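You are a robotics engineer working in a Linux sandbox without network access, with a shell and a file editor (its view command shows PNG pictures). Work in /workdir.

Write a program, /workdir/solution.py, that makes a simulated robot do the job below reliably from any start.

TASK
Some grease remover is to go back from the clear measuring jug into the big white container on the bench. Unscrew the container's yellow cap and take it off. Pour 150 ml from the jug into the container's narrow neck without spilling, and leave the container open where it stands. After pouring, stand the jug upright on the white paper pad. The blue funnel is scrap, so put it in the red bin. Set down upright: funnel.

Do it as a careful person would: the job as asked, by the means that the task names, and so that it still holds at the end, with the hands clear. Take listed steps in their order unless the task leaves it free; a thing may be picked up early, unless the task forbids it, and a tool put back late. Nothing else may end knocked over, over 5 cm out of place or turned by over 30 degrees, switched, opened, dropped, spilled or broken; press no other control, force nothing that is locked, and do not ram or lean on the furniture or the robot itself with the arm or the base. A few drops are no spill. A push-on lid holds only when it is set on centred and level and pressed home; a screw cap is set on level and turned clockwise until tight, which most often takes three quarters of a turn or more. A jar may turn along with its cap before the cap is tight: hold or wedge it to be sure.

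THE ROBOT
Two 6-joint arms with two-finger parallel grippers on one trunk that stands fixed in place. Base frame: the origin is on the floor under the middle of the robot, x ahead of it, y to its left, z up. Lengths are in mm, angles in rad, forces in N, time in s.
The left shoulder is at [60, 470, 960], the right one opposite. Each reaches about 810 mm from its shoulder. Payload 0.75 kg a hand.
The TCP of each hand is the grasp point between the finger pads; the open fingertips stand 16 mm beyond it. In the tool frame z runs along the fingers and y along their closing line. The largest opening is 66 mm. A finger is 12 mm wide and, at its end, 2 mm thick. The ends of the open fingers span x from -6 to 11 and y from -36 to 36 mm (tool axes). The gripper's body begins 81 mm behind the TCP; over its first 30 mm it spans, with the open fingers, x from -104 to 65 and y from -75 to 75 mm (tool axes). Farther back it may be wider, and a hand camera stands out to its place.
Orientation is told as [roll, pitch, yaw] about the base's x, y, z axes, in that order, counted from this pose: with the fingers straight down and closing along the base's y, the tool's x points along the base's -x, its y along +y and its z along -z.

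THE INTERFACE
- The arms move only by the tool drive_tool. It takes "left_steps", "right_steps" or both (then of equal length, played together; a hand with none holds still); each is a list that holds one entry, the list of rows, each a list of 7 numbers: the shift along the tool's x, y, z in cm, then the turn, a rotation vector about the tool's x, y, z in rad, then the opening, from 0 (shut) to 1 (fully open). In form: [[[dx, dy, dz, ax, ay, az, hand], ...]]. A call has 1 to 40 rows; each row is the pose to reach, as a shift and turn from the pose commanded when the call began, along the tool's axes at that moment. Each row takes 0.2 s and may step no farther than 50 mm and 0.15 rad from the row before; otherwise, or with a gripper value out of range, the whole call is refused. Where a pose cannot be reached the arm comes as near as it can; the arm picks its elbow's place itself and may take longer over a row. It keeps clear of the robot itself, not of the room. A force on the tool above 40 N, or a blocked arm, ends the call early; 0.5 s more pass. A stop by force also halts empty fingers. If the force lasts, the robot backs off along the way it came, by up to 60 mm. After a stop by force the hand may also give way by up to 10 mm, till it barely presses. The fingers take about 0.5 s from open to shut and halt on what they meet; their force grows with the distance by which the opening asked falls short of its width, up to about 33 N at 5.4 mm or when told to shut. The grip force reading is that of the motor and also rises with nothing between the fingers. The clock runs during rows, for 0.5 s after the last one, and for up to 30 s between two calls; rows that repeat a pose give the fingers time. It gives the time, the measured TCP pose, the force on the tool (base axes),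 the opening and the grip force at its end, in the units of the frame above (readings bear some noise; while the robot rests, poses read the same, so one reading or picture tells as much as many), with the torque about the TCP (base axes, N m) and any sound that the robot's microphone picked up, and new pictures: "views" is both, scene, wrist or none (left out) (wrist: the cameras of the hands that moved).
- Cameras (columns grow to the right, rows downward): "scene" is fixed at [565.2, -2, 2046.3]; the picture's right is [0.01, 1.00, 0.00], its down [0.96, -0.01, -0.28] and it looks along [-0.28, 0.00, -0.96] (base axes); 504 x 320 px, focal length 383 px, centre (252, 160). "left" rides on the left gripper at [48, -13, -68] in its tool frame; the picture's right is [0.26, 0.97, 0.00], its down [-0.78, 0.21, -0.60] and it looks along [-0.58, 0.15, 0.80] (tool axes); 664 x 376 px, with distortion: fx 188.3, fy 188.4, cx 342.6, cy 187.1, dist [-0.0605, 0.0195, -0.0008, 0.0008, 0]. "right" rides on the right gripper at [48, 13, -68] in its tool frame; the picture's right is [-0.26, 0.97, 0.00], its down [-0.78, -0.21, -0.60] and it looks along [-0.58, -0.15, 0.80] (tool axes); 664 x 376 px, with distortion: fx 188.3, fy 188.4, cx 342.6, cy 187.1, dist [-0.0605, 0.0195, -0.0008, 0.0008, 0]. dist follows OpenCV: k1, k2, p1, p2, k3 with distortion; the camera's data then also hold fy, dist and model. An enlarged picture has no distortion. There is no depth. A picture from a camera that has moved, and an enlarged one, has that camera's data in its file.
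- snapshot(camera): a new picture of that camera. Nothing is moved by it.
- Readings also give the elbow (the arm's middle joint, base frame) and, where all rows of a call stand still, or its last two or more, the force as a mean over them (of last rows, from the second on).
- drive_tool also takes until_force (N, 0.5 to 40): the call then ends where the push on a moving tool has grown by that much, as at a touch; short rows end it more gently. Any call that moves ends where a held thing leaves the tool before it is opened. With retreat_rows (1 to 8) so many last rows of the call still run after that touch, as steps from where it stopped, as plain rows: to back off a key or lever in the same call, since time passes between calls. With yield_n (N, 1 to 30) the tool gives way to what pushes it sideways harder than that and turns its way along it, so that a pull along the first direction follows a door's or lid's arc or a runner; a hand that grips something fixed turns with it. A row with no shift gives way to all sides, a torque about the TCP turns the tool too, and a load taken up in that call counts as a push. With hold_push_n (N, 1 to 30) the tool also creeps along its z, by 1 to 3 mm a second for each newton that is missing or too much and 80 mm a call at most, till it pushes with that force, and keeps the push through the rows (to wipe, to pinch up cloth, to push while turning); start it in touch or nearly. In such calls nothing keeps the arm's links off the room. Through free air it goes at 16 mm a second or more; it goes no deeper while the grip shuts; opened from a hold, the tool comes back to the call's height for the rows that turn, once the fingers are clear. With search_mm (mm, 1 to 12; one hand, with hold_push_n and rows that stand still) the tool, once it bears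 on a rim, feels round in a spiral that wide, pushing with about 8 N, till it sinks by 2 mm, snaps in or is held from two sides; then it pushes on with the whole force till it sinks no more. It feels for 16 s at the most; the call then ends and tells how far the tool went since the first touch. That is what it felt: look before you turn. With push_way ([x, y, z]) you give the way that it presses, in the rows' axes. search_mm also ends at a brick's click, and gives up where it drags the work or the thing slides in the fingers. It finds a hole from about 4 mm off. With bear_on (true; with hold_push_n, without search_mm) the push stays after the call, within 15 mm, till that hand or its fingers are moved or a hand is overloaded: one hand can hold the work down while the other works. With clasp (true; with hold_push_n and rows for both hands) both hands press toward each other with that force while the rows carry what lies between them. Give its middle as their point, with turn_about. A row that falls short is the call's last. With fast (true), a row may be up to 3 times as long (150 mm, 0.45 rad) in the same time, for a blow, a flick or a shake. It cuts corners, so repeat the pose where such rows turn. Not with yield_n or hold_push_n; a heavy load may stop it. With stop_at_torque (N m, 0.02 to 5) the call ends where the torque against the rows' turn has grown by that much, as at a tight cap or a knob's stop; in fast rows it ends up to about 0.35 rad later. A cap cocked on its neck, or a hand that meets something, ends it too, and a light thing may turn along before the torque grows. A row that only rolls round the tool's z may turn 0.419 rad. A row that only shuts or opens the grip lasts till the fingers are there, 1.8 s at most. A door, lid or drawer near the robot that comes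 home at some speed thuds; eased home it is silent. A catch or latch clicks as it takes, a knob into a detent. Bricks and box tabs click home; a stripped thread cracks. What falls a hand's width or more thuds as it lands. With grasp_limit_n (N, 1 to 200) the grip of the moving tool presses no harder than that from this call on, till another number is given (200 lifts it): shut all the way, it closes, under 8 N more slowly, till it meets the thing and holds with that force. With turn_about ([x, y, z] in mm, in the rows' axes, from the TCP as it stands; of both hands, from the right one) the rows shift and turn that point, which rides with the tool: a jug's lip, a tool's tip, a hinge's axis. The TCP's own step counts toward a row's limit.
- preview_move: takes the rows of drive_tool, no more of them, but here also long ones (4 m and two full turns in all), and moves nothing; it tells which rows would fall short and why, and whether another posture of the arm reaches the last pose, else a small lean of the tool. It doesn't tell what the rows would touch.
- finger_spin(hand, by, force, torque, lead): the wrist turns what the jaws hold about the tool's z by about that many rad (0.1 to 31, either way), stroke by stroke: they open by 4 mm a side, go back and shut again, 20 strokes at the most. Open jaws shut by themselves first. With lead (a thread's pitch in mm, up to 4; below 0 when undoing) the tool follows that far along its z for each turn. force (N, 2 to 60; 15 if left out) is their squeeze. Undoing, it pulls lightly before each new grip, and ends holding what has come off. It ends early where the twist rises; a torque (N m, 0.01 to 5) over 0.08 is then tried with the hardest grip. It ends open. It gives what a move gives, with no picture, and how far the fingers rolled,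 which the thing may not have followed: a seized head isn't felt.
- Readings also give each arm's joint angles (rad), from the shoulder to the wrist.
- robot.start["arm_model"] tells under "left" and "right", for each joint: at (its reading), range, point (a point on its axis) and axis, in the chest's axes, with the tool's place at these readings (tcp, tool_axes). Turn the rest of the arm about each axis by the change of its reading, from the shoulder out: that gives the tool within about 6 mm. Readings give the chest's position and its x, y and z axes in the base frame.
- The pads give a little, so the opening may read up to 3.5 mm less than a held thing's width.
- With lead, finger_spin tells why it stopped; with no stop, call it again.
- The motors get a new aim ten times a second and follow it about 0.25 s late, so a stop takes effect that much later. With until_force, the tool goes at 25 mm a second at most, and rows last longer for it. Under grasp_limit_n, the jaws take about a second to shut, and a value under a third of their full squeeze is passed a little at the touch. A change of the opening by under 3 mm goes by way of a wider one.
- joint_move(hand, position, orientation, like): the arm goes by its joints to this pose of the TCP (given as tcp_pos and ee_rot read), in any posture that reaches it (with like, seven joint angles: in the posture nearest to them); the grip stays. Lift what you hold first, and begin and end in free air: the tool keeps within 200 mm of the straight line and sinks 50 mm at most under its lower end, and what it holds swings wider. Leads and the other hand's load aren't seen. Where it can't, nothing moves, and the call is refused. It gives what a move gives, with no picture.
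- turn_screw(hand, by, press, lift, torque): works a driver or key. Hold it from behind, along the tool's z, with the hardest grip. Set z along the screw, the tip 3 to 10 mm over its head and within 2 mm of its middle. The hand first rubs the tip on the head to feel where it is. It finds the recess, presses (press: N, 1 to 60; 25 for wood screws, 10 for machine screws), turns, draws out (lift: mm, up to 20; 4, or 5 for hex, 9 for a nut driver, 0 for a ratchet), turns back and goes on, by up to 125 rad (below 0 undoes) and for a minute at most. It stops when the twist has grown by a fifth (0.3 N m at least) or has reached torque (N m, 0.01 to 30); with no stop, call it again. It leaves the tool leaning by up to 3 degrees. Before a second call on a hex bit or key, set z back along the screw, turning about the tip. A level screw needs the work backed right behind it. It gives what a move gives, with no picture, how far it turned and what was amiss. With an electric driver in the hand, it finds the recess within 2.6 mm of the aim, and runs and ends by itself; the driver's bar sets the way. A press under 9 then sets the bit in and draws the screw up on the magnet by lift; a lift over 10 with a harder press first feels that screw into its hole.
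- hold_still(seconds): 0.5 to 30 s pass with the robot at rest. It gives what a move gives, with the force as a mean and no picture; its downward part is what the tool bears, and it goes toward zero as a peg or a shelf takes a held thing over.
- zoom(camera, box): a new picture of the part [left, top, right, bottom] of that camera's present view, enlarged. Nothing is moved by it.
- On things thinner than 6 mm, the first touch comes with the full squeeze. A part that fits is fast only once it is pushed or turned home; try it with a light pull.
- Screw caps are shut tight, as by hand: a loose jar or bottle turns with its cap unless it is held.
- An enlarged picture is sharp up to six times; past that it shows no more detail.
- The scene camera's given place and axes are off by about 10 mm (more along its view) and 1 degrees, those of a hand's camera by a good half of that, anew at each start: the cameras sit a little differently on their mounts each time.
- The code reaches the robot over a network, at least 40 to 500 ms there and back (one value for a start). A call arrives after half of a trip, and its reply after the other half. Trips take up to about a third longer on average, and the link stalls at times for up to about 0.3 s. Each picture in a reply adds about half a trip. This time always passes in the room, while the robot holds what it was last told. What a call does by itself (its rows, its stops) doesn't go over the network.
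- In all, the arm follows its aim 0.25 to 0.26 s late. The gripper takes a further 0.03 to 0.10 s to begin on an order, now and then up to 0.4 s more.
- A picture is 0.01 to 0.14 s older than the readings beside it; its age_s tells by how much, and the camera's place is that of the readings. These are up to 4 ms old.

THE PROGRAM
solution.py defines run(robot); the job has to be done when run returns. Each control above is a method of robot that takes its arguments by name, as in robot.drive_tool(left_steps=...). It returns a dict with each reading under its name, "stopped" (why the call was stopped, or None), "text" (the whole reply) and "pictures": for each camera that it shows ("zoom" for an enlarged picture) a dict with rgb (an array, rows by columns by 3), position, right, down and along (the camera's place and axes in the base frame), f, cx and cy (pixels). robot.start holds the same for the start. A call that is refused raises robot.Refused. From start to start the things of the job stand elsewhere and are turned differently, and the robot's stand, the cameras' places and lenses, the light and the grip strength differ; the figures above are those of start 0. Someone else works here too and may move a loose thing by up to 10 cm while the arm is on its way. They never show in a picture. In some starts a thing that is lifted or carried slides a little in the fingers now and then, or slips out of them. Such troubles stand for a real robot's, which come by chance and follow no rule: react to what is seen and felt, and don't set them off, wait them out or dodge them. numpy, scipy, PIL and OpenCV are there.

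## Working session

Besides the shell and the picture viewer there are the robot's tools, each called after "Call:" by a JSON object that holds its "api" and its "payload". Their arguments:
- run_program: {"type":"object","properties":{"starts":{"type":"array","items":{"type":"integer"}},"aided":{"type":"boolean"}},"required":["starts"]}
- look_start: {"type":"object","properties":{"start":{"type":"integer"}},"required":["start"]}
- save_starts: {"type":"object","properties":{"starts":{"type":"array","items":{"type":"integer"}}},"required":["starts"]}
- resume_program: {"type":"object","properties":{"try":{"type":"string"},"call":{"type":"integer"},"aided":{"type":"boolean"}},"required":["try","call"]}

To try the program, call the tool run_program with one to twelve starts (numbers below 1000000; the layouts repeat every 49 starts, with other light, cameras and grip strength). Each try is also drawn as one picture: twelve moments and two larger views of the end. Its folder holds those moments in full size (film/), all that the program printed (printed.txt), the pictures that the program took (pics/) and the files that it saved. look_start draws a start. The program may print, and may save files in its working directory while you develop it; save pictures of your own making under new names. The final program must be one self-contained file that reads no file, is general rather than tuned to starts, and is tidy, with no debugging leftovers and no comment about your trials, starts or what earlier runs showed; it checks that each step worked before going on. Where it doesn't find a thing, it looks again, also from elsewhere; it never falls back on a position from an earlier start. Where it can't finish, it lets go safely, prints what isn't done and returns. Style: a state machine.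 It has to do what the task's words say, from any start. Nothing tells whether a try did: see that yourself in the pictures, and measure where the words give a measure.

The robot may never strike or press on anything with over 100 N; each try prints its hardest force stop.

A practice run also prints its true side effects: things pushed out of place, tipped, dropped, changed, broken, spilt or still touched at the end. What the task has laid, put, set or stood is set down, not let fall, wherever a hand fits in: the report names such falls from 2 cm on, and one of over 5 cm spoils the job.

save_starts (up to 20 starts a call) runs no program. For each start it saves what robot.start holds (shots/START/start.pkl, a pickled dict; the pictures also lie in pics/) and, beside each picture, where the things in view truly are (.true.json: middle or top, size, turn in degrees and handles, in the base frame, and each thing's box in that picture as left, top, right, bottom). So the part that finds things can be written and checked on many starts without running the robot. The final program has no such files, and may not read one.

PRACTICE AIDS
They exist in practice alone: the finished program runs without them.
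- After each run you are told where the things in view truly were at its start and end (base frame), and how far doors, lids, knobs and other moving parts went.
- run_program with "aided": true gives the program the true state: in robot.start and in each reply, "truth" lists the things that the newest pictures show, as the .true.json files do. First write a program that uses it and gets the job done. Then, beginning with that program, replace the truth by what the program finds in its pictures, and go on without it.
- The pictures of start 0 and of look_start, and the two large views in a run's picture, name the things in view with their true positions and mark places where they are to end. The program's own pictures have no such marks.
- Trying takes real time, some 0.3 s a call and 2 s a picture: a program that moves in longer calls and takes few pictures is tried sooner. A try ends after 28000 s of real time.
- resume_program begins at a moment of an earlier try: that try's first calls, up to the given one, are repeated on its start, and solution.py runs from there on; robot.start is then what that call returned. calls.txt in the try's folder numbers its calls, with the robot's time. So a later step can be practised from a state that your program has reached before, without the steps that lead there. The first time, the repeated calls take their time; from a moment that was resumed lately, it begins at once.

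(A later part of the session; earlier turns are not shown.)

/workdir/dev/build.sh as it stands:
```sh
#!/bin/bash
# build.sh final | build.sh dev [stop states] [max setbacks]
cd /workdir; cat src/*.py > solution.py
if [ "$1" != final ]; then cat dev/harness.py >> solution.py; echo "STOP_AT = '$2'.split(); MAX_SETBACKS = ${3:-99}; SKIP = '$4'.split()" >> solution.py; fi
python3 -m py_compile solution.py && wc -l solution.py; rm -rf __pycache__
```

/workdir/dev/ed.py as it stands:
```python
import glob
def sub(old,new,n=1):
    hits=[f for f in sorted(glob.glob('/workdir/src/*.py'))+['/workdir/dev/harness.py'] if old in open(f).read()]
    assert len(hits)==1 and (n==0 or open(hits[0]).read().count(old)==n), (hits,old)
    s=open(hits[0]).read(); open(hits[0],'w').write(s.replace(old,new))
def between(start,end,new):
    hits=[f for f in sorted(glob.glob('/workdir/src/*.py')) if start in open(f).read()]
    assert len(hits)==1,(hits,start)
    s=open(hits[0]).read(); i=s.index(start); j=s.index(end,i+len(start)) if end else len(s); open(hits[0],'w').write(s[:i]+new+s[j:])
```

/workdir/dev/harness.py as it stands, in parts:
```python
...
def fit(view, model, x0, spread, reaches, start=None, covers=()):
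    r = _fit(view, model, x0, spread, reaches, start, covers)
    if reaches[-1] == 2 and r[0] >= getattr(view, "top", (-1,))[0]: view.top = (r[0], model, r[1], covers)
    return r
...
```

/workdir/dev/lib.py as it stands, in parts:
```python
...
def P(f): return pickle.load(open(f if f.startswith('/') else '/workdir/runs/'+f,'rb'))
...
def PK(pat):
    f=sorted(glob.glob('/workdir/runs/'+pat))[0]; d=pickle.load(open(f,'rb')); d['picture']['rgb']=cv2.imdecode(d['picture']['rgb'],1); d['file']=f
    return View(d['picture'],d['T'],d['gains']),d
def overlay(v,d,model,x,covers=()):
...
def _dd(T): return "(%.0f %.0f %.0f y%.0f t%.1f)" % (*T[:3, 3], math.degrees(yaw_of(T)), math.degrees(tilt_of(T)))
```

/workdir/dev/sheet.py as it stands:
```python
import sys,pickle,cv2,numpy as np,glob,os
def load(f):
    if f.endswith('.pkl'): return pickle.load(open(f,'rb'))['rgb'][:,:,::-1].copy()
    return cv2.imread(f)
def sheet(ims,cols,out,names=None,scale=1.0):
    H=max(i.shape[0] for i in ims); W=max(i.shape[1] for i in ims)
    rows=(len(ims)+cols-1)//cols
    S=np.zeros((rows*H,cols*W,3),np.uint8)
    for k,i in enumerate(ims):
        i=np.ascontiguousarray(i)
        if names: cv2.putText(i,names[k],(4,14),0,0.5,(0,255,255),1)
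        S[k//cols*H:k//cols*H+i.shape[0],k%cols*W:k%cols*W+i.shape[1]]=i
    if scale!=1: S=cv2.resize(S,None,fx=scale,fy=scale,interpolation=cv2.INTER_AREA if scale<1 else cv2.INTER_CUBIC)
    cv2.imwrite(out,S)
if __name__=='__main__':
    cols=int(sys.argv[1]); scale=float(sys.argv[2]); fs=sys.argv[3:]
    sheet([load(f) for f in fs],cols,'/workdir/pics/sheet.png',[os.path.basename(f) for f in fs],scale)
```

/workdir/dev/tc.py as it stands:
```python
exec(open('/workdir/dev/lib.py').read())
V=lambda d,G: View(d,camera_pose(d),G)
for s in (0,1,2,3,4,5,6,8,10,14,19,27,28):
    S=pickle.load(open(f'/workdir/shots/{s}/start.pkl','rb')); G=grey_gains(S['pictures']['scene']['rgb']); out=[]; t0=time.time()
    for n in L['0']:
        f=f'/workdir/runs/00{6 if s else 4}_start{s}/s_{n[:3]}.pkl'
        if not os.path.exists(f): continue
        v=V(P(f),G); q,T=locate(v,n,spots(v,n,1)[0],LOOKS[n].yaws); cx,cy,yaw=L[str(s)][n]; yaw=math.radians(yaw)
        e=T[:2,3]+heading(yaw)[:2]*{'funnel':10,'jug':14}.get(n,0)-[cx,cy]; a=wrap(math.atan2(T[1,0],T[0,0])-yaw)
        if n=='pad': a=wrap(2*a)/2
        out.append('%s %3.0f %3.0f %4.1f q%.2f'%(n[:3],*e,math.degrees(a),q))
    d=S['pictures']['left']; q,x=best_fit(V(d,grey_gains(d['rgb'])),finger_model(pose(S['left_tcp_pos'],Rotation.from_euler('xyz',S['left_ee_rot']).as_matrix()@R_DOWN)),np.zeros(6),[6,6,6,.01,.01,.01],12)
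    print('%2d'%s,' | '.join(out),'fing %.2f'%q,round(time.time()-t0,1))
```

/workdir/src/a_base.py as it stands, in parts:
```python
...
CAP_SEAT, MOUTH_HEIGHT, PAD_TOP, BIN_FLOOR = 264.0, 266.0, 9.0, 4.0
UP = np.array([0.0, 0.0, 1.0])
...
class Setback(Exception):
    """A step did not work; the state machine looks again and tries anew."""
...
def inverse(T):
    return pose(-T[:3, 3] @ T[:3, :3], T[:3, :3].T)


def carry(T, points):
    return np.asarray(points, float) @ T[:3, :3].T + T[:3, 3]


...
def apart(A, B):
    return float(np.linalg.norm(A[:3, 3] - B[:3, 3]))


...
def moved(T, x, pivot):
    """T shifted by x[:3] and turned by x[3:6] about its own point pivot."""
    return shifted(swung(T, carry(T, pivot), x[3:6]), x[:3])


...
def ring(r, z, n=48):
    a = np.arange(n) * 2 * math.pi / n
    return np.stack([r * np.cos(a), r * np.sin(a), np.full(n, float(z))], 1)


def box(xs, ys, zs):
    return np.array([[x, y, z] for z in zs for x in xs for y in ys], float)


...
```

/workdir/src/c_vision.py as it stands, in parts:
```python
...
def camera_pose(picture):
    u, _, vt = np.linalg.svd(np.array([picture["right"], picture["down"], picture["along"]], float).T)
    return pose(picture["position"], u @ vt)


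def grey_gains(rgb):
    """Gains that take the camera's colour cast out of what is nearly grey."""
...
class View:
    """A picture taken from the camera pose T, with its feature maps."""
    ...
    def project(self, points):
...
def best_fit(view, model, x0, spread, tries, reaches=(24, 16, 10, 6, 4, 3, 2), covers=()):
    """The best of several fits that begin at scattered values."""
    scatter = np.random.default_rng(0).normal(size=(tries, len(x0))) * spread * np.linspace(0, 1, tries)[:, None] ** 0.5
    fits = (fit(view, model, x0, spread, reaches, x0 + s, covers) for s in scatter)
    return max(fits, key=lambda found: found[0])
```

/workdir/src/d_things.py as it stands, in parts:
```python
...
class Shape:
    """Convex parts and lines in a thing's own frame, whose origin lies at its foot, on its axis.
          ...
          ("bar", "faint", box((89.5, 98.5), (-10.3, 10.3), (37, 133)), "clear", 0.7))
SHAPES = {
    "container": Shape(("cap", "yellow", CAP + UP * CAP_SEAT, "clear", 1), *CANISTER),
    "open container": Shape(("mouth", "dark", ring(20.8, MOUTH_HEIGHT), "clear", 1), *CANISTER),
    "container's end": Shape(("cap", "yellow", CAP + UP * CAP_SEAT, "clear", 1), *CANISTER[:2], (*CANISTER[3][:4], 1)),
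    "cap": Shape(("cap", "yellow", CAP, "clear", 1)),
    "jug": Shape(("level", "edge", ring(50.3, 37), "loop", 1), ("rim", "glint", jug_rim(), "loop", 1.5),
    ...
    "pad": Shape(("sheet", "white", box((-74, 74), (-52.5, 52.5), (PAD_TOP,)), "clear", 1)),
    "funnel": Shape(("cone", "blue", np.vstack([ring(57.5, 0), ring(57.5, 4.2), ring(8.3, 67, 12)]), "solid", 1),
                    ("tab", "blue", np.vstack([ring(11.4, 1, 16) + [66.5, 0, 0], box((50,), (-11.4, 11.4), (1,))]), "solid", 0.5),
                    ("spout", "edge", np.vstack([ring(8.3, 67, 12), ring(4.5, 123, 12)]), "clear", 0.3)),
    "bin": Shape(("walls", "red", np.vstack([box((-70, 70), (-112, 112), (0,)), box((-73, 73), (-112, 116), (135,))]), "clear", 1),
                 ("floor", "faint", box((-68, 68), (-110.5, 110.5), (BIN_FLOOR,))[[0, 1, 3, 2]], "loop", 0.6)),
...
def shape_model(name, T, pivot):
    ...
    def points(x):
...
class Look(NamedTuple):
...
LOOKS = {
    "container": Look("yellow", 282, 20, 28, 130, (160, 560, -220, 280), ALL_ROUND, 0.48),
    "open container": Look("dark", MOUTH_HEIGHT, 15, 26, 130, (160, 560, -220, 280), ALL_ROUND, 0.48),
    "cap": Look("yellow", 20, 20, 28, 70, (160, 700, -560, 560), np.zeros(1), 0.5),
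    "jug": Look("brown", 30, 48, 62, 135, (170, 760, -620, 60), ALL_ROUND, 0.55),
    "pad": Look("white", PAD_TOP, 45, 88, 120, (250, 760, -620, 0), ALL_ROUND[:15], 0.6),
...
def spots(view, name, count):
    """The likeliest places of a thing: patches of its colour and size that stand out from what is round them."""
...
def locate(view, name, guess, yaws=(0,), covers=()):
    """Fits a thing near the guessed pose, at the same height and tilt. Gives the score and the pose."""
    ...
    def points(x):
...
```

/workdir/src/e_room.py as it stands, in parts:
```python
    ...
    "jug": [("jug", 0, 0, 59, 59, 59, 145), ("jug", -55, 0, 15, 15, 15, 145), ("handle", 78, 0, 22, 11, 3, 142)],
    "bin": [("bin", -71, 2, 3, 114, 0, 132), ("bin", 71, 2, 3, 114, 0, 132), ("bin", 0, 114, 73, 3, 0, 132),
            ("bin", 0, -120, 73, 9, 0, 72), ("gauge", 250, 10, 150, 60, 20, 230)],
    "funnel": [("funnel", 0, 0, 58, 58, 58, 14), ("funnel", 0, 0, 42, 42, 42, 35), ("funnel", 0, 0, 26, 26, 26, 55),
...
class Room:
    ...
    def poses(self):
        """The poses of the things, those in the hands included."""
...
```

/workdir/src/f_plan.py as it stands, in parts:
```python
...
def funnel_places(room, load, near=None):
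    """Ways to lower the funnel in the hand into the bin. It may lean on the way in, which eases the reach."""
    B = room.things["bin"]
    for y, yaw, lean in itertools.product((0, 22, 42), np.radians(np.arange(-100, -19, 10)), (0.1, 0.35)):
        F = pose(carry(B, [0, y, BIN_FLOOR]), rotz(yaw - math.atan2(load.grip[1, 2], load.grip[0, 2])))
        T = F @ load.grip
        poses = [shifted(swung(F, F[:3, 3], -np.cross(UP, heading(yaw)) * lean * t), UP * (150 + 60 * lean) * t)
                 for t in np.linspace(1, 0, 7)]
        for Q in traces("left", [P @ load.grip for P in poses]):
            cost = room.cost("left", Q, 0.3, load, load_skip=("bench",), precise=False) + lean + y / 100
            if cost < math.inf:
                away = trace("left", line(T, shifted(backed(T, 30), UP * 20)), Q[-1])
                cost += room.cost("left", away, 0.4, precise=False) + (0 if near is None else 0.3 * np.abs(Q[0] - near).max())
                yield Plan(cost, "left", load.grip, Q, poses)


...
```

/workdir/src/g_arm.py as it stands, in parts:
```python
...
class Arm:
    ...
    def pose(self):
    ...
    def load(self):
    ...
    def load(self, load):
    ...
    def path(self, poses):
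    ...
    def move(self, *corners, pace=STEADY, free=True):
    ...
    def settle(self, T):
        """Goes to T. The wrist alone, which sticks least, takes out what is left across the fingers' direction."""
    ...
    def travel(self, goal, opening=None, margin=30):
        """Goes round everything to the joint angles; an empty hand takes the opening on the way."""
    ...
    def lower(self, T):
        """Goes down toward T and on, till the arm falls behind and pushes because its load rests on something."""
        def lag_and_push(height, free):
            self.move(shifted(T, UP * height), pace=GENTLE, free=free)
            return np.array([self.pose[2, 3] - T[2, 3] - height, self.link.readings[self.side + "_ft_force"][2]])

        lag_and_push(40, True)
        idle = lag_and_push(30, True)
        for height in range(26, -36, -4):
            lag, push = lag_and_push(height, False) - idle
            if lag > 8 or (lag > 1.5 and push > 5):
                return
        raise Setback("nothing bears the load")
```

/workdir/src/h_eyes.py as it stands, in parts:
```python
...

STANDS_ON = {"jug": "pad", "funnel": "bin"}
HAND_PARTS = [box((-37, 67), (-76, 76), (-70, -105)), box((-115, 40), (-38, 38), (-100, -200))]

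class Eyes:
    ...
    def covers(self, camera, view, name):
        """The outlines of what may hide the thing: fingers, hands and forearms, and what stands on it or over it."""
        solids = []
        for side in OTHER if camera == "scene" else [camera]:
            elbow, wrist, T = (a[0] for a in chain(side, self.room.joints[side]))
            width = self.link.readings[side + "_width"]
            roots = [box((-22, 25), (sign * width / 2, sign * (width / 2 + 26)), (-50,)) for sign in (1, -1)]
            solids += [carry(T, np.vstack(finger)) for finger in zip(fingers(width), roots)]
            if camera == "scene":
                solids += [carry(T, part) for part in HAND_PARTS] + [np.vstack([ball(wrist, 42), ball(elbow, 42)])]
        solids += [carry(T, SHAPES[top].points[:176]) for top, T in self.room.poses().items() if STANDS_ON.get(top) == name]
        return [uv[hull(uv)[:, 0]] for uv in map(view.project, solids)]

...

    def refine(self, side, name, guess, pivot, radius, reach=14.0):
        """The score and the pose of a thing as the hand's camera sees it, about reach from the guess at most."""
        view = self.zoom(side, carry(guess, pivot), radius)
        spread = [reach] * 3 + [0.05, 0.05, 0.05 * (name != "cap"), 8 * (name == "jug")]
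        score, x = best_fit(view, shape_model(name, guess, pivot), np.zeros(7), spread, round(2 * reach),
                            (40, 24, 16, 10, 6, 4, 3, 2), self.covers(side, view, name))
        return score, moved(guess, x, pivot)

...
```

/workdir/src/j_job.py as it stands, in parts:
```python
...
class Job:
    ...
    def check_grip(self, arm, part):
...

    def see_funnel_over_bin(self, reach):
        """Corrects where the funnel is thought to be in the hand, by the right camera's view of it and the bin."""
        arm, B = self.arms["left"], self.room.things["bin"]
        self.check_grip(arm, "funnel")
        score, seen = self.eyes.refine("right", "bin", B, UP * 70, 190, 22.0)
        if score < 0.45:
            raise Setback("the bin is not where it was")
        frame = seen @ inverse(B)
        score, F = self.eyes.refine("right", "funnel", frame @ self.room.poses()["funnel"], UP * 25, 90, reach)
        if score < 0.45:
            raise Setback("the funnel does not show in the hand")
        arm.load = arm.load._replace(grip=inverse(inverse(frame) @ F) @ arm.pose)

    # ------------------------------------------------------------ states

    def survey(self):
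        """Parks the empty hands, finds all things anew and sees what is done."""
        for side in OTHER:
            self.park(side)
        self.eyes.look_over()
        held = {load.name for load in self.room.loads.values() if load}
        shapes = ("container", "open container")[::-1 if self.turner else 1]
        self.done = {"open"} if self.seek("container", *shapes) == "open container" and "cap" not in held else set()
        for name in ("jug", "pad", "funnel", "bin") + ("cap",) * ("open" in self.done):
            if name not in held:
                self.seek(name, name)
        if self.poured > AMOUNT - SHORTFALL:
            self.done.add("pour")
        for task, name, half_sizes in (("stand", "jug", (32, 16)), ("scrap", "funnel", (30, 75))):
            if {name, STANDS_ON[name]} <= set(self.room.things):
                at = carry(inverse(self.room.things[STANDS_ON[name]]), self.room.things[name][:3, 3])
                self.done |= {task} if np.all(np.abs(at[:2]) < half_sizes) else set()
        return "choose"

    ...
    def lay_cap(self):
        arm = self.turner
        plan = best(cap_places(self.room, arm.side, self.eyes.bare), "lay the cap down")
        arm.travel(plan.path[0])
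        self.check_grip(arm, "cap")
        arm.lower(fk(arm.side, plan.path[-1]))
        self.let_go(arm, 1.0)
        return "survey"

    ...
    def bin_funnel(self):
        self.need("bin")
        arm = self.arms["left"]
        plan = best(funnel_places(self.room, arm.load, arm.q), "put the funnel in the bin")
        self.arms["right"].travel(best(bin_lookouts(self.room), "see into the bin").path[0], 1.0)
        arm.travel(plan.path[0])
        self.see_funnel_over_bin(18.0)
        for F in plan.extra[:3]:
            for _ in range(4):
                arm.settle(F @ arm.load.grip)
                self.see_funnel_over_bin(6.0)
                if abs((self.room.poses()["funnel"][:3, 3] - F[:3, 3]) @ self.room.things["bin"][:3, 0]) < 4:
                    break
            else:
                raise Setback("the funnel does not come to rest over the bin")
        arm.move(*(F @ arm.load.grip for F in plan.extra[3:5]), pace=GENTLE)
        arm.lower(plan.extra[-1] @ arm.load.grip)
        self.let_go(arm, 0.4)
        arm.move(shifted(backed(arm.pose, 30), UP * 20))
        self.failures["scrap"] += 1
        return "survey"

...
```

View /workdir/pics/sheet.png

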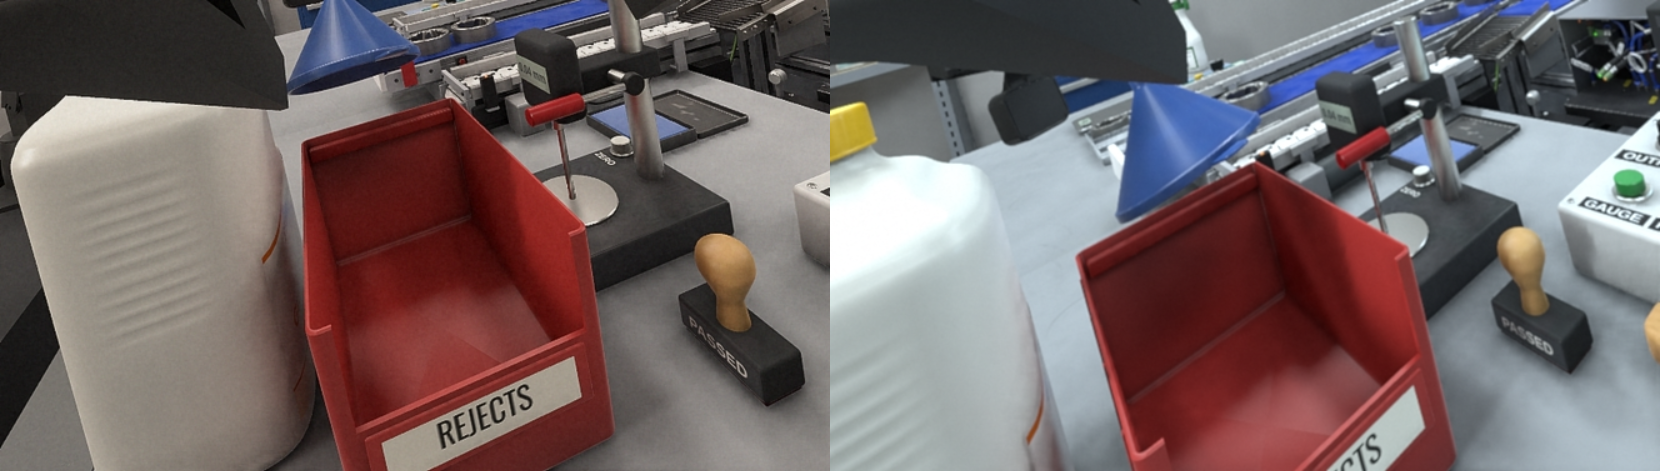

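```bash
cd /workdir; cat > /tmp/t.py <<'EOF'
exec(open('/workdir/dev/lib.py').read())
from scipy.optimize import least_squares
files=['029_start12/v023*.pk','029_start26/v023*.pk','029_start3/v030*.pk','029_start15/v030*.pk']
V=[PK(p) for p in files]
def shape(g):
    wx0,wx1,yf,yb,h,lx,l0,l1,fy,fx=g
    return Shape(("walls","red",np.vstack([box((-wx0,wx0),(-yf,yb-2),(0,)),box((-wx1,wx1),(-yf,yb),(h,))]),"clear",1),
      ("label","white",box((-lx,lx),(-yf-3,),(l0,l1)),"clear",1),
      ("floor","faint",np.array([[-fx,-30,4],[-fx,fy,4],[fx,fy,4],[fx,-30,4.]]),"line",0.5))
v,d=V[0]; px=lambda p:v.size-np.array(p)/1.25
pts=np.array([px(p) for p in [(303,141),(452,98),(309,331),(585,226),(338,264),(471,216),(614,432),(382,441),(576,356),(581,396)]])
def f(x):
    h,lx,l0,l1,yb=x[6:]; T=moved(d['guess'],x[:6],UP*70)
    X=np.array([[-71,yb,h],[71,yb,h],[-71,-113,h],[71,-113,h],[-68,110.5,4],[68,110.5,4],[70,-113,0],[-lx,-116,l1],[lx,-116,l1],[lx,-116,l0]])
    return (v.project(carry(T,X))-pts).ravel()
r=least_squares(f,[0,0,0,0,0,0,130,50,30,60,113]); print(r.x.round(2),np.abs(r.fun).max())
g0=np.array([70,71,113,113,r.x[6],r.x[7],r.x[8],r.x[9],110.5,68]); ims=[]
for v,d in V:
    S=shape(g0); m=(lambda x:carry(moved(d['guess'],x,UP*70),shape(g0+x[6:]).points),S.curves,S.weights)
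    s,x=best_fit(v,m,np.zeros(16),[22]*3+[.05]*3+[0]*10,40,(40,24,16,10,6,4,3,2),d['covers'])
    s2,x2=fit(v,m,np.zeros(16),[22]*3+[.05]*3+[2,2,0,2,3,2,3,3,0,0],(6,4,3,2),x,d['covers'])
    print('%.2f'%s,_dd(moved(d['guess'],x,UP*70)),'%.2f'%s2,(g0+x2[6:]).round(1)); ims.append(cv2.resize(overlay(v,d,m,x,d['covers']),None,fx=.6,fy=.6))
cv2.imwrite('pics/sheet.png',np.hstack(ims))
EOF
python3 /tmp/t.py
```

```text
[  2.12 -27.1   20.1    0.03  -0.    -0.   120.32  51.85  33.95  57.12 114.83] 3.4337355903750506
0.75 (514 -45 826 y1 t1.3) 0.88 [ 70.6  74.7 113.  113.2 123.1  53.5  33.8  58.3 110.5  68. ]
0.80 (597 9 786 y3 t4.6) 0.81 [ 68.1  70.6 113.  111.7 121.4  51.   33.4  57.6 110.5  68. ]
0.81 (527 -55 813 y2 t0.8) 0.92 [ 66.5  71.3 113.  113.  119.5  50.1  35.2  58.1 110.5  68. ]
0.82 (557 -7 790 y-0 t2.9) 0.90 [ 69.9  73.6 113.  112.3 121.5  52.4  34.2  58.4 110.5  68. ]
```

View /workdir/pics/sheet.png

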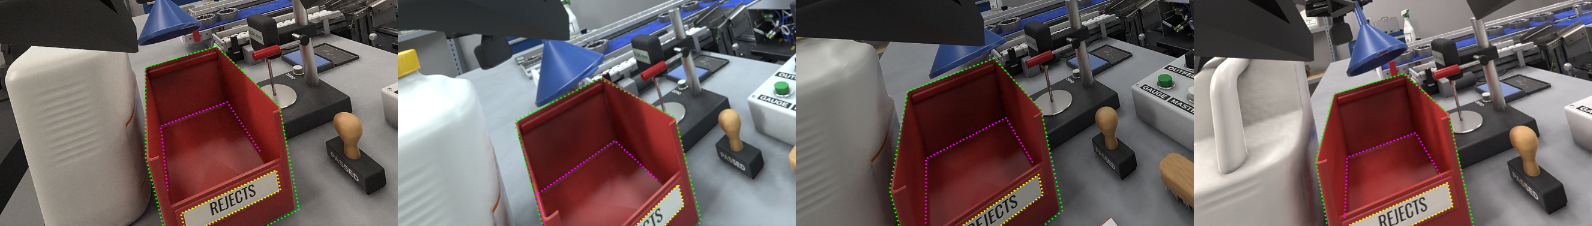

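```bash
cd /workdir; python3 dev/tc.py | grep -o -E "bin +-?[0-9]+ +-?[0-9]+ +-?[0-9.]+ q[0-9.]+|jug +-?[0-9]+ +-?[0-9]+ +-?[0-9.]+ q[0-9.]+" | sed -E 's/ +/ /g' | tr '\n' ';'; echo; cat > /tmp/e.py <<'EOF'
exec(open('/workdir/dev/ed.py').read())
between('    "bin": Shape(("walls"','NECK = ','''    "bin": Shape(BIN_WALLS, ("floor", "faint", box((-68, 68), (-110.5, 110.5), (BIN_FLOOR,))[[0, 1, 3, 2]], "loop", 0.6)),
    "bin's front": Shape(BIN_WALLS, ("floor", "faint", box((-68, 68), (-30, 110.5), (BIN_FLOOR,))[[0, 1, 3, 2]], "line", 0.5),
                         ("label", "white", box((-52, 52), (-116,), (34, 58)), "clear", 1)),
}
''')
sub('SHAPES = {\n','BIN_WALLS = ("walls", "red", np.vstack([box((-69.5, 69.5), (-113, 111), (0,)), box((-72.5, 72.5), (-113, 113), (122.5,))]), "clear", 1)\nSHAPES = {\n')
sub('''    "bin": [("bin", -71, 2, 3, 114, 0, 132), ("bin", 71, 2, 3, 114, 0, 132), ("bin", 0, 114, 73, 3, 0, 132),
            ("bin", 0, -120, 73, 9, 0, 72),''','''    "bin": [("bin", -71, 0, 3, 114, 0, 125), ("bin", 71, 0, 3, 114, 0, 125), ("bin", 0, 110, 73, 5, 0, 125),
            ("bin", 0, -114, 73, 5, 0, 76),''')
sub('itertools.product((0, 22, 42), np','itertools.product((0, 20, 36), np')
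sub('''    return max(fits, key=lambda found: found[0])''','''    return max(fits, key=lambda found: found[0] - 0.008 * np.sum(((found[1] - x0) / np.maximum(spread, 1e-6)) ** 2))''')
sub('''    def refine(self, side, name, guess, pivot, radius, reach=14.0):''','''    def refine(self, side, name, guess, pivot, radius, reach=14.0, sway=0.05):''')
sub('[0.05, 0.05, 0.05 * (name != "cap"), 8 * (name == "jug")]','[sway, sway, sway * (name != "cap"), 12 * (name == "jug")]')
sub('''if STANDS_ON.get(top) == name]''','''if name.startswith(STANDS_ON.get(top, "-"))]''')
between('    def see_funnel_over_bin(','    # ------------------------------------------------------------ states','''    def see_funnel_over_bin(self, seen_bin, reach):
        """Corrects where the funnel is thought to be in the hand, by the right camera's view of it and the bin."""
        arm, F = self.arms["left"], self.room.poses()["funnel"]
        self.check_grip(arm, "funnel")
        score, B = self.eyes.refine("right", "bin's front", seen_bin, UP * 70, 190, 3.0, 0.005)
        if score < 0.4 or apart(B, seen_bin) > 12:
            raise Setback("the bin is not where it was")
        frame = seen_bin @ inverse(self.room.things["bin"])
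        score, T = self.eyes.refine("right", "funnel", frame @ F, UP * 10, 90, reach, 0.025)
        if score < 0.3:
            raise Setback("the funnel does not show in the hand")
        arm.load = arm.load._replace(grip=inverse(pose(carry(inverse(frame), T[:3, 3]), F[:3, :3])) @ arm.pose)

''')
between('        arm.travel(plan.path[0])\n        self.see_funnel_over_bin(18.0)','        arm.move(*(F @ arm.load.grip','''        score, seen_bin = self.eyes.refine("right", "bin's front", self.room.things["bin"], UP * 70, 190, 22.0)
        if score < 0.5:
            raise Setback("the bin is not where it was")
        arm.travel(plan.path[0])
        self.see_funnel_over_bin(seen_bin, 18.0)
        for F in plan.extra[:3]:
            for _ in range(4):
                arm.settle(F @ arm.load.grip)
                self.see_funnel_over_bin(seen_bin, 5.0)
                if abs((self.room.poses()["funnel"][:3, 3] - F[:3, 3]) @ self.room.things["bin"][:3, 0]) < 4:
                    break
            else:
                raise Setback("the funnel does not come to rest over the bin")
''')
sub('''            if lag > 8 or (lag > 1.5 and push > 5):
                return
''','''            if lag > 8 or (lag > 1.5 and push > 5):
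                lag_and_push(height + lag - 3, False)
                return
''')
sub('''rests on something."""''','''rests on something; then eases off."""''')
sub('''_TN = {''','''_TN = {"bin's front": "bin", ''')
EOF
python3 /tmp/e.py;  python3 dev/tc.py | grep -o -E "bin +-?[0-9]+ +-?[0-9]+ +-?[0-9.]+ q[0-9.]+" | sed -E 's/ +/ /g' | tr '\n' ';'; cat > /tmp/t.py <<'EOF'
exec(open('/workdir/dev/lib.py').read())
for p in ('029_start12/v024*.pk','029_start15/v031*.pk','029_start3/v031*.pk','029_start26/v024*.pk'):
    v,d=PK(p); G=d['guess']
    for sway in (.025,.04):
        s,x=best_fit(v,shape_model('funnel',G,UP*10),np.zeros(7),[18]*3+[sway]*3+[0],36,(40,24,16,10,6,4,3,2),d['covers']); print('%.2f'%s,_dd(G),_dd(moved(G,x,UP*10)),[(t.get('centre'),t.get('tilt')) for t in d['truth'] if t['name']=='funnel'])
EOF
echo; python3 /tmp/t.py
```

```text
jug -18 6 1.4 q0.79;bin -20 6 0.8 q0.84;jug 17 5 0.8 q0.78;bin 12 13 1.0 q0.73;jug 20 -29 3.8 q0.65;bin 24 -21 0.6 q0.62;jug 26 -20 -0.0 q0.68;bin 21 -21 0.8 q0.45;jug 7 -12 -0.1 q0.76;bin 6 -21 -0.3 q0.78;jug 14 -0 -1.3 q0.76;bin 17 -7 -1.1 q0.80;jug -1 7 0.9 q0.80;bin -3 5 0.2 q0.75;jug -0 -17 -0.6 q0.74;bin 1 -11 -0.0 q0.61;jug -10 -16 -0.4 q0.75;bin -4 -19 -0.9 q0.55;jug -17 4 0.5 q0.74;bin -20 -2 0.2 q0.55;jug -14 -7 -1.4 q0.73;bin -9 -7 -1.1 q0.57;jug -16 18 0.1 q0.76;bin -24 15 0.1 q0.52;jug -12 -22 -0.7 q0.65;bin -15 -26 0.3 q0.62;
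bin -20 9 0.9 q0.77;bin 12 11 1.1 q0.80;bin 22 -27 0.5 q0.66;bin 26 -18 0.5 q0.57;bin 7 -18 -0.6 q0.67;bin 17 -3 -1.4 q0.74;bin -2 7 0.2 q0.60;bin -1 -13 0.3 q0.46;bin -6 -35 -0.8 q0.46;bin -20 1 -0.1 q0.63;bin -8 -5 -0.9 q0.49;bin -23 18 1.0 q0.63;bin -15 -55 -0.2 q0.51;
0.40 (506 -0 991 y-66 t17.4) (497 2 1005 y-66 t16.0) [([502.0, 43.0, 1047.0], 22)]
0.42 (506 -0 991 y-66 t17.4) (496 -2 1005 y-67 t15.2) [([502.0, 43.0, 1047.0], 22)]
0.34 (562 43 957 y-87 t18.5) (579 20 959 y-87 t20.2) [([573.0, 57.0, 1037.0], 21)]
0.38 (562 43 957 y-87 t18.5) (578 28 960 y-91 t23.2) [([573.0, 57.0, 1037.0], 21)]
0.45 (521 -8 970 y-70 t20.1) (549 -31 974 y-70 t19.7) [([556.0, -12.0, 1033.0], 19)]
0.61 (521 -8 970 y-70 t20.1) (549 -27 974 y-67 t17.6) [([556.0, -12.0, 1033.0], 19)]
0.61 (589 62 945 y-74 t22.0) (604 76 941 y-77 t21.2) [([604.0, 90.0, 1028.0], 18)]
0.61 (589 62 945 y-74 t22.0) (604 77 940 y-77 t21.2) [([604.0, 90.0, 1028.0], 18)]
```

```bash
cd /workdir; cat > /tmp/t.py <<'EOF'
exec(open('/workdir/dev/lib.py').read())
V=lambda d,G: View(d,camera_pose(d),G); ims=[]
for s in (8,10,28):
    S=pickle.load(open(f'/workdir/shots/{s}/start.pkl','rb')); G=grey_gains(S['pictures']['scene']['rgb'])
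    d=P(f'/workdir/runs/006_start{s}/s_bin.pkl'); v=V(d,G); g=spots(v,'bin',1)[0]; q,T=locate(v,'bin',g,LOOKS['bin'].yaws); print(_dd(g),_dd(T),q)
    ims.append(cv2.resize(overlay(v,dict(picture=d,camera='scene'),shape_model('bin',T,UP),np.zeros(7)),None,fx=1,fy=1))
cv2.imwrite('pics/sheet.png',np.hstack(ims))
EOF
python3 /tmp/t.py
```

```text
(476 -12 800 y0 t0.0) (453 -3 800 y0 t0.0) 0.45545330606400963
(516 -40 800 y0 t0.0) (499 -51 800 y-1 t0.0) 0.461280535831331
(504 -40 800 y0 t0.0) (490 -74 800 y-0 t0.0) 0.5110922622234643
```

View /workdir/pics/sheet.png

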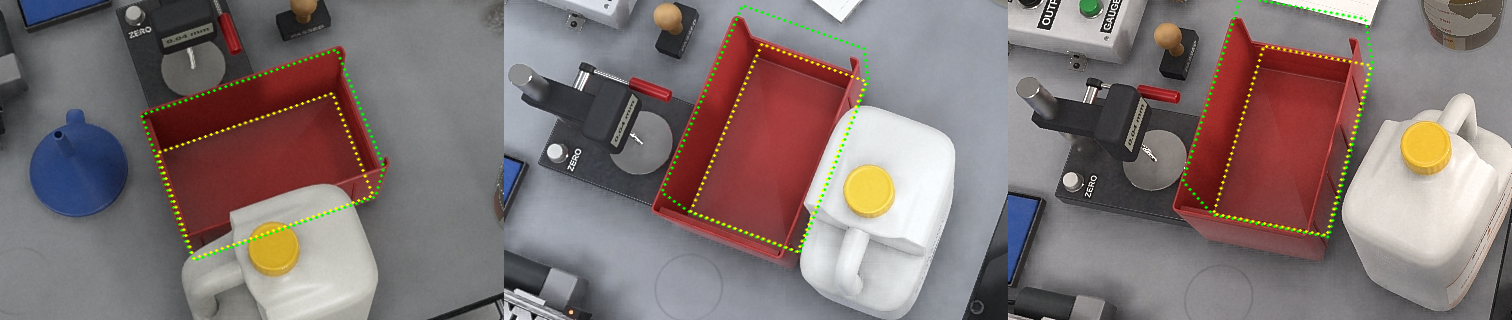

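```bash
cd /workdir; cat > /tmp/e.py <<'EOF'
exec(open('/workdir/dev/ed.py').read())
between('BIN_WALLS = ','SHAPES = {','''BIN_FOOT, BIN_TOP = box((-69.5, 69.5), (-113, 111), (0,)), box((-72.5, 72.5), (-113, 113), (122.5,))
BIN = np.vstack([BIN_FOOT, BIN_TOP])
''')
between('''    "bin": Shape(BIN_WALLS''','''                         ("label"''','''    "bin": Shape(("tray", "red", np.vstack([BIN_FOOT, box((-71.3, 71.3), (-114, 112), (74,))]), "solid", 1),
                 ("back", "red", BIN[BIN[:, 1] > 0], "solid", 0.7), ("near side", "red", BIN[BIN[:, 0] < 0], "solid", 0.5),
                 ("far side", "red", BIN[BIN[:, 0] > 0], "solid", 0.5), ("rim", "faint", BIN_TOP[[0, 1, 3, 2]], "line", 0.6)),
    "bin's front": Shape(("walls", "red", BIN, "clear", 1),
                         ("floor", "faint", box((-68, 68), (-30, 110.5), (BIN_FLOOR,))[[0, 1, 3, 2]], "line", 0.5),
''')
EOF
python3 /tmp/e.py;  python3 dev/tc.py | grep -o -E "bin +-?[0-9]+ +-?[0-9]+ +-?[0-9.]+ q[0-9.]+" | sed -E 's/ +/ /g' | tr '\n' ';'; python3 /tmp/t.py
```

```text
bin -21 9 0.8 q0.71;bin 13 11 0.9 q0.79;bin 22 -27 0.4 q0.71;bin 26 -19 0.6 q0.49;bin 7 -18 -0.5 q0.56;bin 18 -4 -0.8 q0.76;bin -2 7 0.2 q0.72;bin 0 -14 0.2 q0.53;bin -3 -17 -0.8 q0.67;bin -19 1 0.1 q0.61;bin -7 -6 -1.1 q0.74;bin -21 18 0.7 q0.62;bin -14 -27 -0.3 q0.76;(476 -12 800 y0 t0.0) (454 -4 800 y0 t0.0) 0.5273573137442511
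(516 -40 800 y0 t0.0) (502 -33 800 y-1 t0.0) 0.6685187842846188
(504 -40 800 y0 t0.0) (491 -46 800 y-0 t0.0) 0.7607927923941183
```

View /workdir/pics/sheet.png

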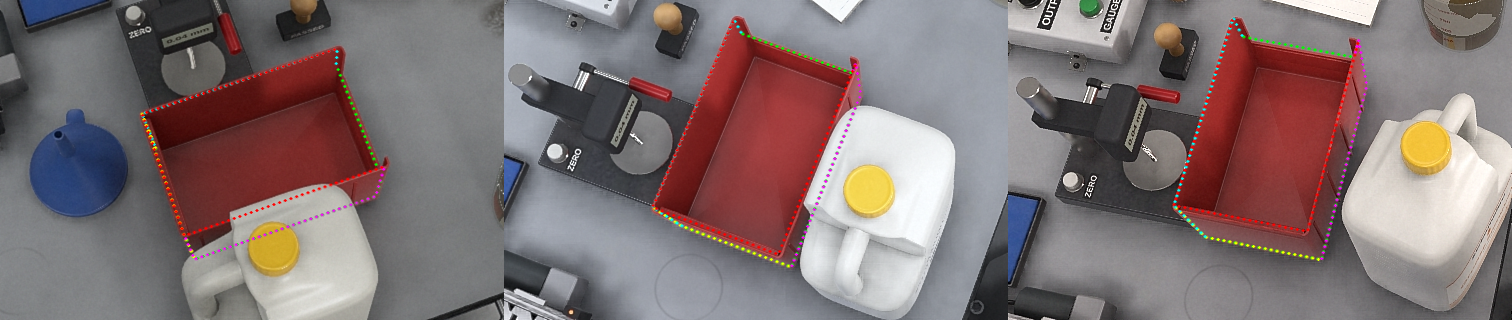

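```bash
cd /workdir; cat > /tmp/e.py <<'EOF'
exec(open('/workdir/dev/ed.py').read())
sub('''        solids += [carry(T, SHAPES[top].points[:176]) for top, T in self.room.poses().items() if name.startswith(STANDS_ON.get(top, "-"))]
''','''        solids += [carry(T, SHAPES[thing].points) for thing, T in self.room.poses().items() if thing in HIDDEN_BY.get(name, ())]
''')
sub('''STANDS_ON = {"jug": "pad", "funnel": "bin"}
''','''HIDDEN_BY = {"pad": ("jug",), "bin": ("container", "funnel"), "bin's front": ("funnel",)}
''')
sub('''what stands on it or over it."""''','''what stands on it or beside it."""''')
between('        for task, name, half_sizes in','        return "choose"','''        for task, name, under, half_sizes in (("stand", "jug", "pad", (35, 18)), ("scrap", "funnel", "bin", (30, 75))):
            if {name, under} <= set(self.room.things):
                at = carry(inverse(self.room.things[under]), self.room.things[name][:3, 3])
                self.done |= {task} if np.all(np.abs(at[:2]) < half_sizes) else set()
''')
sub('''    "funnel": Shape(("cone", "blue", np.vstack([ring(57.5, 0), ring(57.5, 4.2), ring(8.3, 67, 12)]), "solid", 1),
''','''    "funnel's cone": Shape(CONE),
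    "funnel": Shape(CONE,
''')
sub('BIN_FOOT, BIN_TOP = ','CONE = ("cone", "blue", np.vstack([ring(57.5, 0), ring(57.5, 4.2), ring(8.3, 67, 12)]), "solid", 1)\nBIN_FOOT, BIN_TOP = ')
sub('''self.eyes.refine("right", "funnel", frame @ F, UP * 10, 90, reach, 0.025)
        if score < 0.3:''','''self.eyes.refine("right", "funnel's cone", frame @ F, UP * 10, 90, reach, 0.025)
        if score < 0.4:''')
sub('''_TN = {''','''_TN = {"funnel's cone": "funnel", ''')
EOF
python3 /tmp/e.py; dev/build.sh dev "" 2 "open pour"
```

```text
1926 solution.py
```

Call:
{"api": "run_program", "payload": {"starts": [3,6,12,15,30], "aided": true}}

```text
start 3: the program ran to its end; ended at 107 s after 51 calls; force stops 0; side effects: none; picture: runs/030_start3/film.png
truly, at the start (base frame, mm): grease remover container middle [380.0, 0.0, 941.0], turned 90.0 degrees; measuring jug middle [395.0, -270.0, 872.0], turned 81.0 degrees; inspection pad middle [570.0, -256.0, 804.0], turned 0.0 degrees; funnel middle [400.0, 234.0, 862.0], turned 21.0 degrees; reject bin top [535.0, -40.0, 804.0], turned 0.0 degrees; steel ring middle [657.0, 440.0, 893.0], turned -20.0 degrees
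truly, at the end (base frame, mm): grease remover container middle [380.0, 0.0, 941.0], turned 90.0 degrees; measuring jug middle [393.0, -303.0, 872.0], turned -113.0 degrees; inspection pad middle [570.0, -256.0, 804.0], turned 0.0 degrees; funnel middle [400.0, 234.0, 862.0], turned 21.0 degrees; reject bin top [535.0, -40.0, 804.0], turned 0.0 degrees; tool drawer middle [453.0, -180.0, 687.0], slid to 0.0 (shut 0.0, open 360.0); air valve middle [642.0, -500.0, 860.0], turned to 0.0 degrees (shut 0.0, open 90.0); sponge middle [705.0, -385.0, 816.0]; reject bin middle [535.0, -40.0, 862.0], turned 0.0 degrees; lid middle [380.0, 0.0, 1075.0], turned 90.0 degrees; nail brush middle [730.0, -260.0, 817.0], turned -88.0 degrees
truly, parts that move: height gauge lever turns from 0 (shut) to 60 (open) degrees: -0 at the start, -0 to -0 on the way, -0 at the end; tool drawer slides from 0 (shut) to 360 (open) mm: 0 at the start, 0 to 0 on the way, 0 at the end; gauge platen slides from 0 (shut) to 55 (open) mm: -0 at the start, -0 to -0 on the way, -0 at the end; air valve turns from 0 (shut) to 90 (open) degrees: 0 at the start, 0 to 0 on the way, 0 at the end; mastering button slides from 0 (shut) to 4 (open) mm: -0 at the start, -0 to -0 on the way, -0 at the end
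#32 take_jug: Setback: the jug is not where it was
#41 take_jug: Setback: the right arm did not get through: None
#51 take_jug: the jug is not where it was
Not done: the jug is not on the pad
Not done: the funnel is not upright in the bin
Poured 0 ml
ml None 297.8291945761205 real 255

start 6: the program ran to its end; ended at 102 s after 53 calls; force stops 0; side effects: jug is still touched; picture: runs/030_start6/film.png
truly, at the start (base frame, mm): grease remover container middle [283.0, -56.0, 941.0], turned -92.0 degrees; measuring jug middle [305.0, -243.0, 872.0], turned 7.0 degrees; inspection pad middle [410.0, -480.0, 804.0], turned 126.0 degrees; funnel middle [331.0, 193.0, 862.0], turned -50.0 degrees; reject bin top [467.0, -40.0, 804.0], turned 0.0 degrees; steel ring middle [607.0, 440.0, 893.0], turned -20.0 degrees; air valve middle [592.0, -500.0, 860.0], turned to 0.0 degrees (shut 0.0, open 90.0); lid middle [283.0, -56.0, 1075.0], turned -92.0 degrees
truly, at the end (base frame, mm): grease remover container middle [283.0, -56.0, 941.0], turned -92.0 degrees; measuring jug middle [301.0, -245.0, 873.0], turned 9.0 degrees; inspection pad middle [410.0, -480.0, 804.0], turned 126.0 degrees; funnel middle [331.0, 193.0, 862.0], turned -50.0 degrees; reject bin top [467.0, -40.0, 804.0], turned 0.0 degrees; tool drawer middle [403.0, -180.0, 687.0], slid to 0.0 (shut 0.0, open 360.0); reject bin middle [467.0, -40.0, 862.0], turned 0.0 degrees; lid middle [283.0, -56.0, 1075.0], turned -92.0 degrees; rubber stamp middle [632.0, -145.0, 839.0], turned -90.0 degrees; height gauge lever middle [610.0, -43.0, 938.0], turned to -0.0 degrees (shut 0.0, open 60.0); nail brush middle [662.0, -260.0, 817.0], turned -88.0 degrees; sponge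 middle [637.0, -385.0, 816.0]; gauge platen middle [612.0, 0.0, 838.0], slid to -0.0 (shut 0.0, open 55.0); height gauge middle [632.0, 0.0, 905.0], turned -90.0 degrees; air valve middle [592.0, -500.0, 860.0], turned to 0.0 degrees (shut 0.0, open 90.0); mastering button middle [775.0, -200.0, 864.0], slid to -0.0 (shut 0.0, open 4.0)
truly, parts that move: air valve turns from 0 (shut) to 90 (open) degrees: 0 at the start, 0 to 0 on the way, 0 at the end; height gauge lever turns from 0 (shut) to 60 (open) degrees: -0 at the start, -0 to -0 on the way, -0 at the end; tool drawer slides from 0 (shut) to 360 (open) mm: 0 at the start, 0 to 0 on the way, 0 at the end; belt speed dial turns from 0 (shut) to 120 (open) degrees: 60 at the start, 60 to 60 on the way, 60 at the end; reset button slides from 0 (shut) to 4 (open) mm: -0 at the start, -0 to -0 on the way, -0 at the end; emergency stop button slides from 0 (shut) to 8 (open) mm: 0 at the start, 0 to 0 on the way, 0 at the end; mastering button slides from 0 (shut) to 4 (open) mm: -0 at the start, -0 to -0 on the way, -0 at the end; gauge platen slides from 0 (shut) to 55 (open) mm: -0 at the start, -0 to -0 on the way, -0 at the end
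#17 take_jug: Setback: the right hand does not have the jug
#35 take_jug: Setback: the right hand does not have the jug
#53 take_jug: the right hand does not have the jug
Not done: the jug is not on the pad
Not done: the funnel is not upright in the bin
Poured 0 ml
ml None 304.22856412886875 real 193

start 12: the program ran to its end; ended at 175 s after 100 calls; force stops 0; side effects: none; picture: runs/030_start12/film.png
truly, at the start (base frame, mm): grease remover container middle [360.0, 0.0, 941.0], turned 90.0 degrees; measuring jug middle [350.0, -287.0, 872.0], turned -85.0 degrees; inspection pad middle [527.0, -269.0, 804.0], turned -13.0 degrees; funnel middle [523.0, 193.0, 862.0], turned 8.0 degrees; reject bin top [515.0, -40.0, 804.0], turned 0.0 degrees; steel ring middle [657.0, 440.0, 893.0], turned -20.0 degrees
truly, at the end (base frame, mm): grease remover container middle [360.0, 0.0, 941.0], turned 90.0 degrees; measuring jug middle [529.0, -264.0, 881.0], turned -79.0 degrees; inspection pad middle [527.0, -269.0, 804.0], turned -13.0 degrees; funnel middle [541.0, 253.0, 862.0], turned 9.0 degrees; reject bin top [515.0, -40.0, 804.0], turned 0.0 degrees; reject bin middle [515.0, -40.0, 862.0], turned 0.0 degrees; lid middle [360.0, 0.0, 1075.0], turned 90.0 degrees; gauge platen middle [660.0, 0.0, 838.0], slid to -0.0 (shut 0.0, open 55.0); height gauge lever middle [658.0, -43.0, 938.0], turned to -0.0 degrees (shut 0.0, open 60.0); height gauge middle [680.0, 0.0, 905.0], turned -90.0 degrees; steel ring middle [657.0, 440.0, 893.0], turned -20.0 degrees; steel ring middle [745.0, 440.0, 893.0], turned -65.0 degrees; ink pad middle [855.0, 120.0, 808.0], turned -90.0 degrees; rubber stamp middle [680.0, -145.0, 839.0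], turned -90.0 degrees
truly, parts that move: air valve turns from 0 (shut) to 90 (open) degrees: 0 at the start, 0 to 0 on the way, 0 at the end; tool drawer slides from 0 (shut) to 360 (open) mm: 0 at the start, 0 to 0 on the way, 0 at the end; height gauge lever turns from 0 (shut) to 60 (open) degrees: -0 at the start, -0 to -0 on the way, -0 at the end; belt speed dial turns from 0 (shut) to 120 (open) degrees: 60 at the start, 60 to 60 on the way, 60 at the end; emergency stop button slides from 0 (shut) to 8 (open) mm: 0 at the start, 0 to 0 on the way, 0 at the end; reset button slides from 0 (shut) to 4 (open) mm: -0 at the start, -0 to -0 on the way, -0 at the end; mastering button slides from 0 (shut) to 4 (open) mm: -0 at the start, -0 to -0 on the way, -0 at the end; gauge platen slides from 0 (shut) to 55 (open) mm: -0 at the start, -0 to -0 on the way, -0 at the end
#36 take_jug: Setback: the right hand does not have the jug
#48 take_jug: Setback: the jug is not where it was
#100 take_funnel: the funnel is not where it was
Not done: the funnel is not upright in the bin
Poured 0 ml
ml None 303.44267602283026 real 390

start 15: the program ran to its end; ended at 176 s after 80 calls; force stops 0; side effects: spilled 7 ml or g; something was spilt; picture: runs/030_start15/film.png
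truly, at the start (base frame, mm): grease remover container middle [397.0, 6.0, 941.0], turned -87.0 degrees; measuring jug middle [382.0, -248.0, 872.0], turned 98.0 degrees; inspection pad middle [594.0, -275.0, 804.0], turned 2.0 degrees; funnel middle [495.0, 328.0, 862.0], turned -99.0 degrees; reject bin top [562.0, 10.0, 804.0], turned 0.0 degrees
truly, at the end (base frame, mm): grease remover container middle [397.0, 6.0, 941.0], turned -87.0 degrees; measuring jug middle [629.0, -408.0, 877.0], turned -93.0 degrees; inspection pad middle [594.0, -275.0, 804.0], turned 2.0 degrees; funnel middle [495.0, 328.0, 862.0], turned -99.0 degrees; reject bin top [562.0, 10.0, 804.0], turned 0.0 degrees
truly, parts that move: tool drawer slides from 0 (shut) to 360 (open) mm: 0 at the start, 0 to 0 on the way, 0 at the end; height gauge lever turns from 0 (shut) to 60 (open) degrees: -0 at the start, -0 to -0 on the way, -0 at the end; gauge platen slides from 0 (shut) to 55 (open) mm: -0 at the start, -0 to -0 on the way, -0 at the end; air valve turns from 0 (shut) to 90 (open) degrees: 0 at the start, 0 to 0 on the way, 0 at the end; emergency stop button slides from 0 (shut) to 8 (open) mm: 0 at the start, 0 to 0 on the way, 0 at the end; belt speed dial turns from 0 (shut) to 120 (open) degrees: 60 at the start, 60 to 60 on the way, 60 at the end; reset button slides from 0 (shut) to 4 (open) mm: -0 at the start, -0 to -0 on the way, -0 at the end; main switch turns from 0 (shut) to 90 (open) degrees: 90 at the start, 90 to 90 on the way, 90 at the end
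#42 stand_jug: Setback: the right hand does not have the jug
#54 swivel_jug: Setback: no way to take the jug
#80 take_jug: the jug was not found
Not done: the jug is not on the pad
Not done: the funnel is not upright in the bin
Poured 0 ml
ml None 415.2128643674465 real 490

start 30: the program ran to its end; ended at 152 s after 71 calls; force stops 0; side effects: none; picture: runs/030_start30/film.png
truly, at the start (base frame, mm): grease remover container middle [356.0, 23.0, 941.0], turned 124.0 degrees; measuring jug middle [354.0, -272.0, 872.0], turned -179.0 degrees; inspection pad middle [537.0, -317.0, 804.0], turned -11.0 degrees; funnel middle [449.0, 344.0, 862.0], turned -108.0 degrees; reject bin top [555.0, 42.0, 804.0], turned 0.0 degrees; steel ring middle [657.0, 490.0, 893.0], turned -20.0 degrees
truly, at the end (base frame, mm): grease remover container middle [356.0, 23.0, 941.0], turned 124.0 degrees; measuring jug middle [354.0, -272.0, 872.0], turned -179.0 degrees; inspection pad middle [537.0, -317.0, 804.0], turned -11.0 degrees; funnel middle [449.0, 344.0, 862.0], turned -108.0 degrees; reject bin top [555.0, 42.0, 804.0], turned 0.0 degrees
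truly, parts that move: air valve turns from 0 (shut) to 90 (open) degrees: 0 at the start, 0 to 0 on the way, 0 at the end
#25 take_jug: Setback: the jug was not found
#48 take_jug: Setback: the jug was not found
#71 take_jug: the jug was not found
Not done: the jug is not on the pad
Not done: the funnel is not upright in the bin
Poured 0 ml
ml None 350.0 real 364
```

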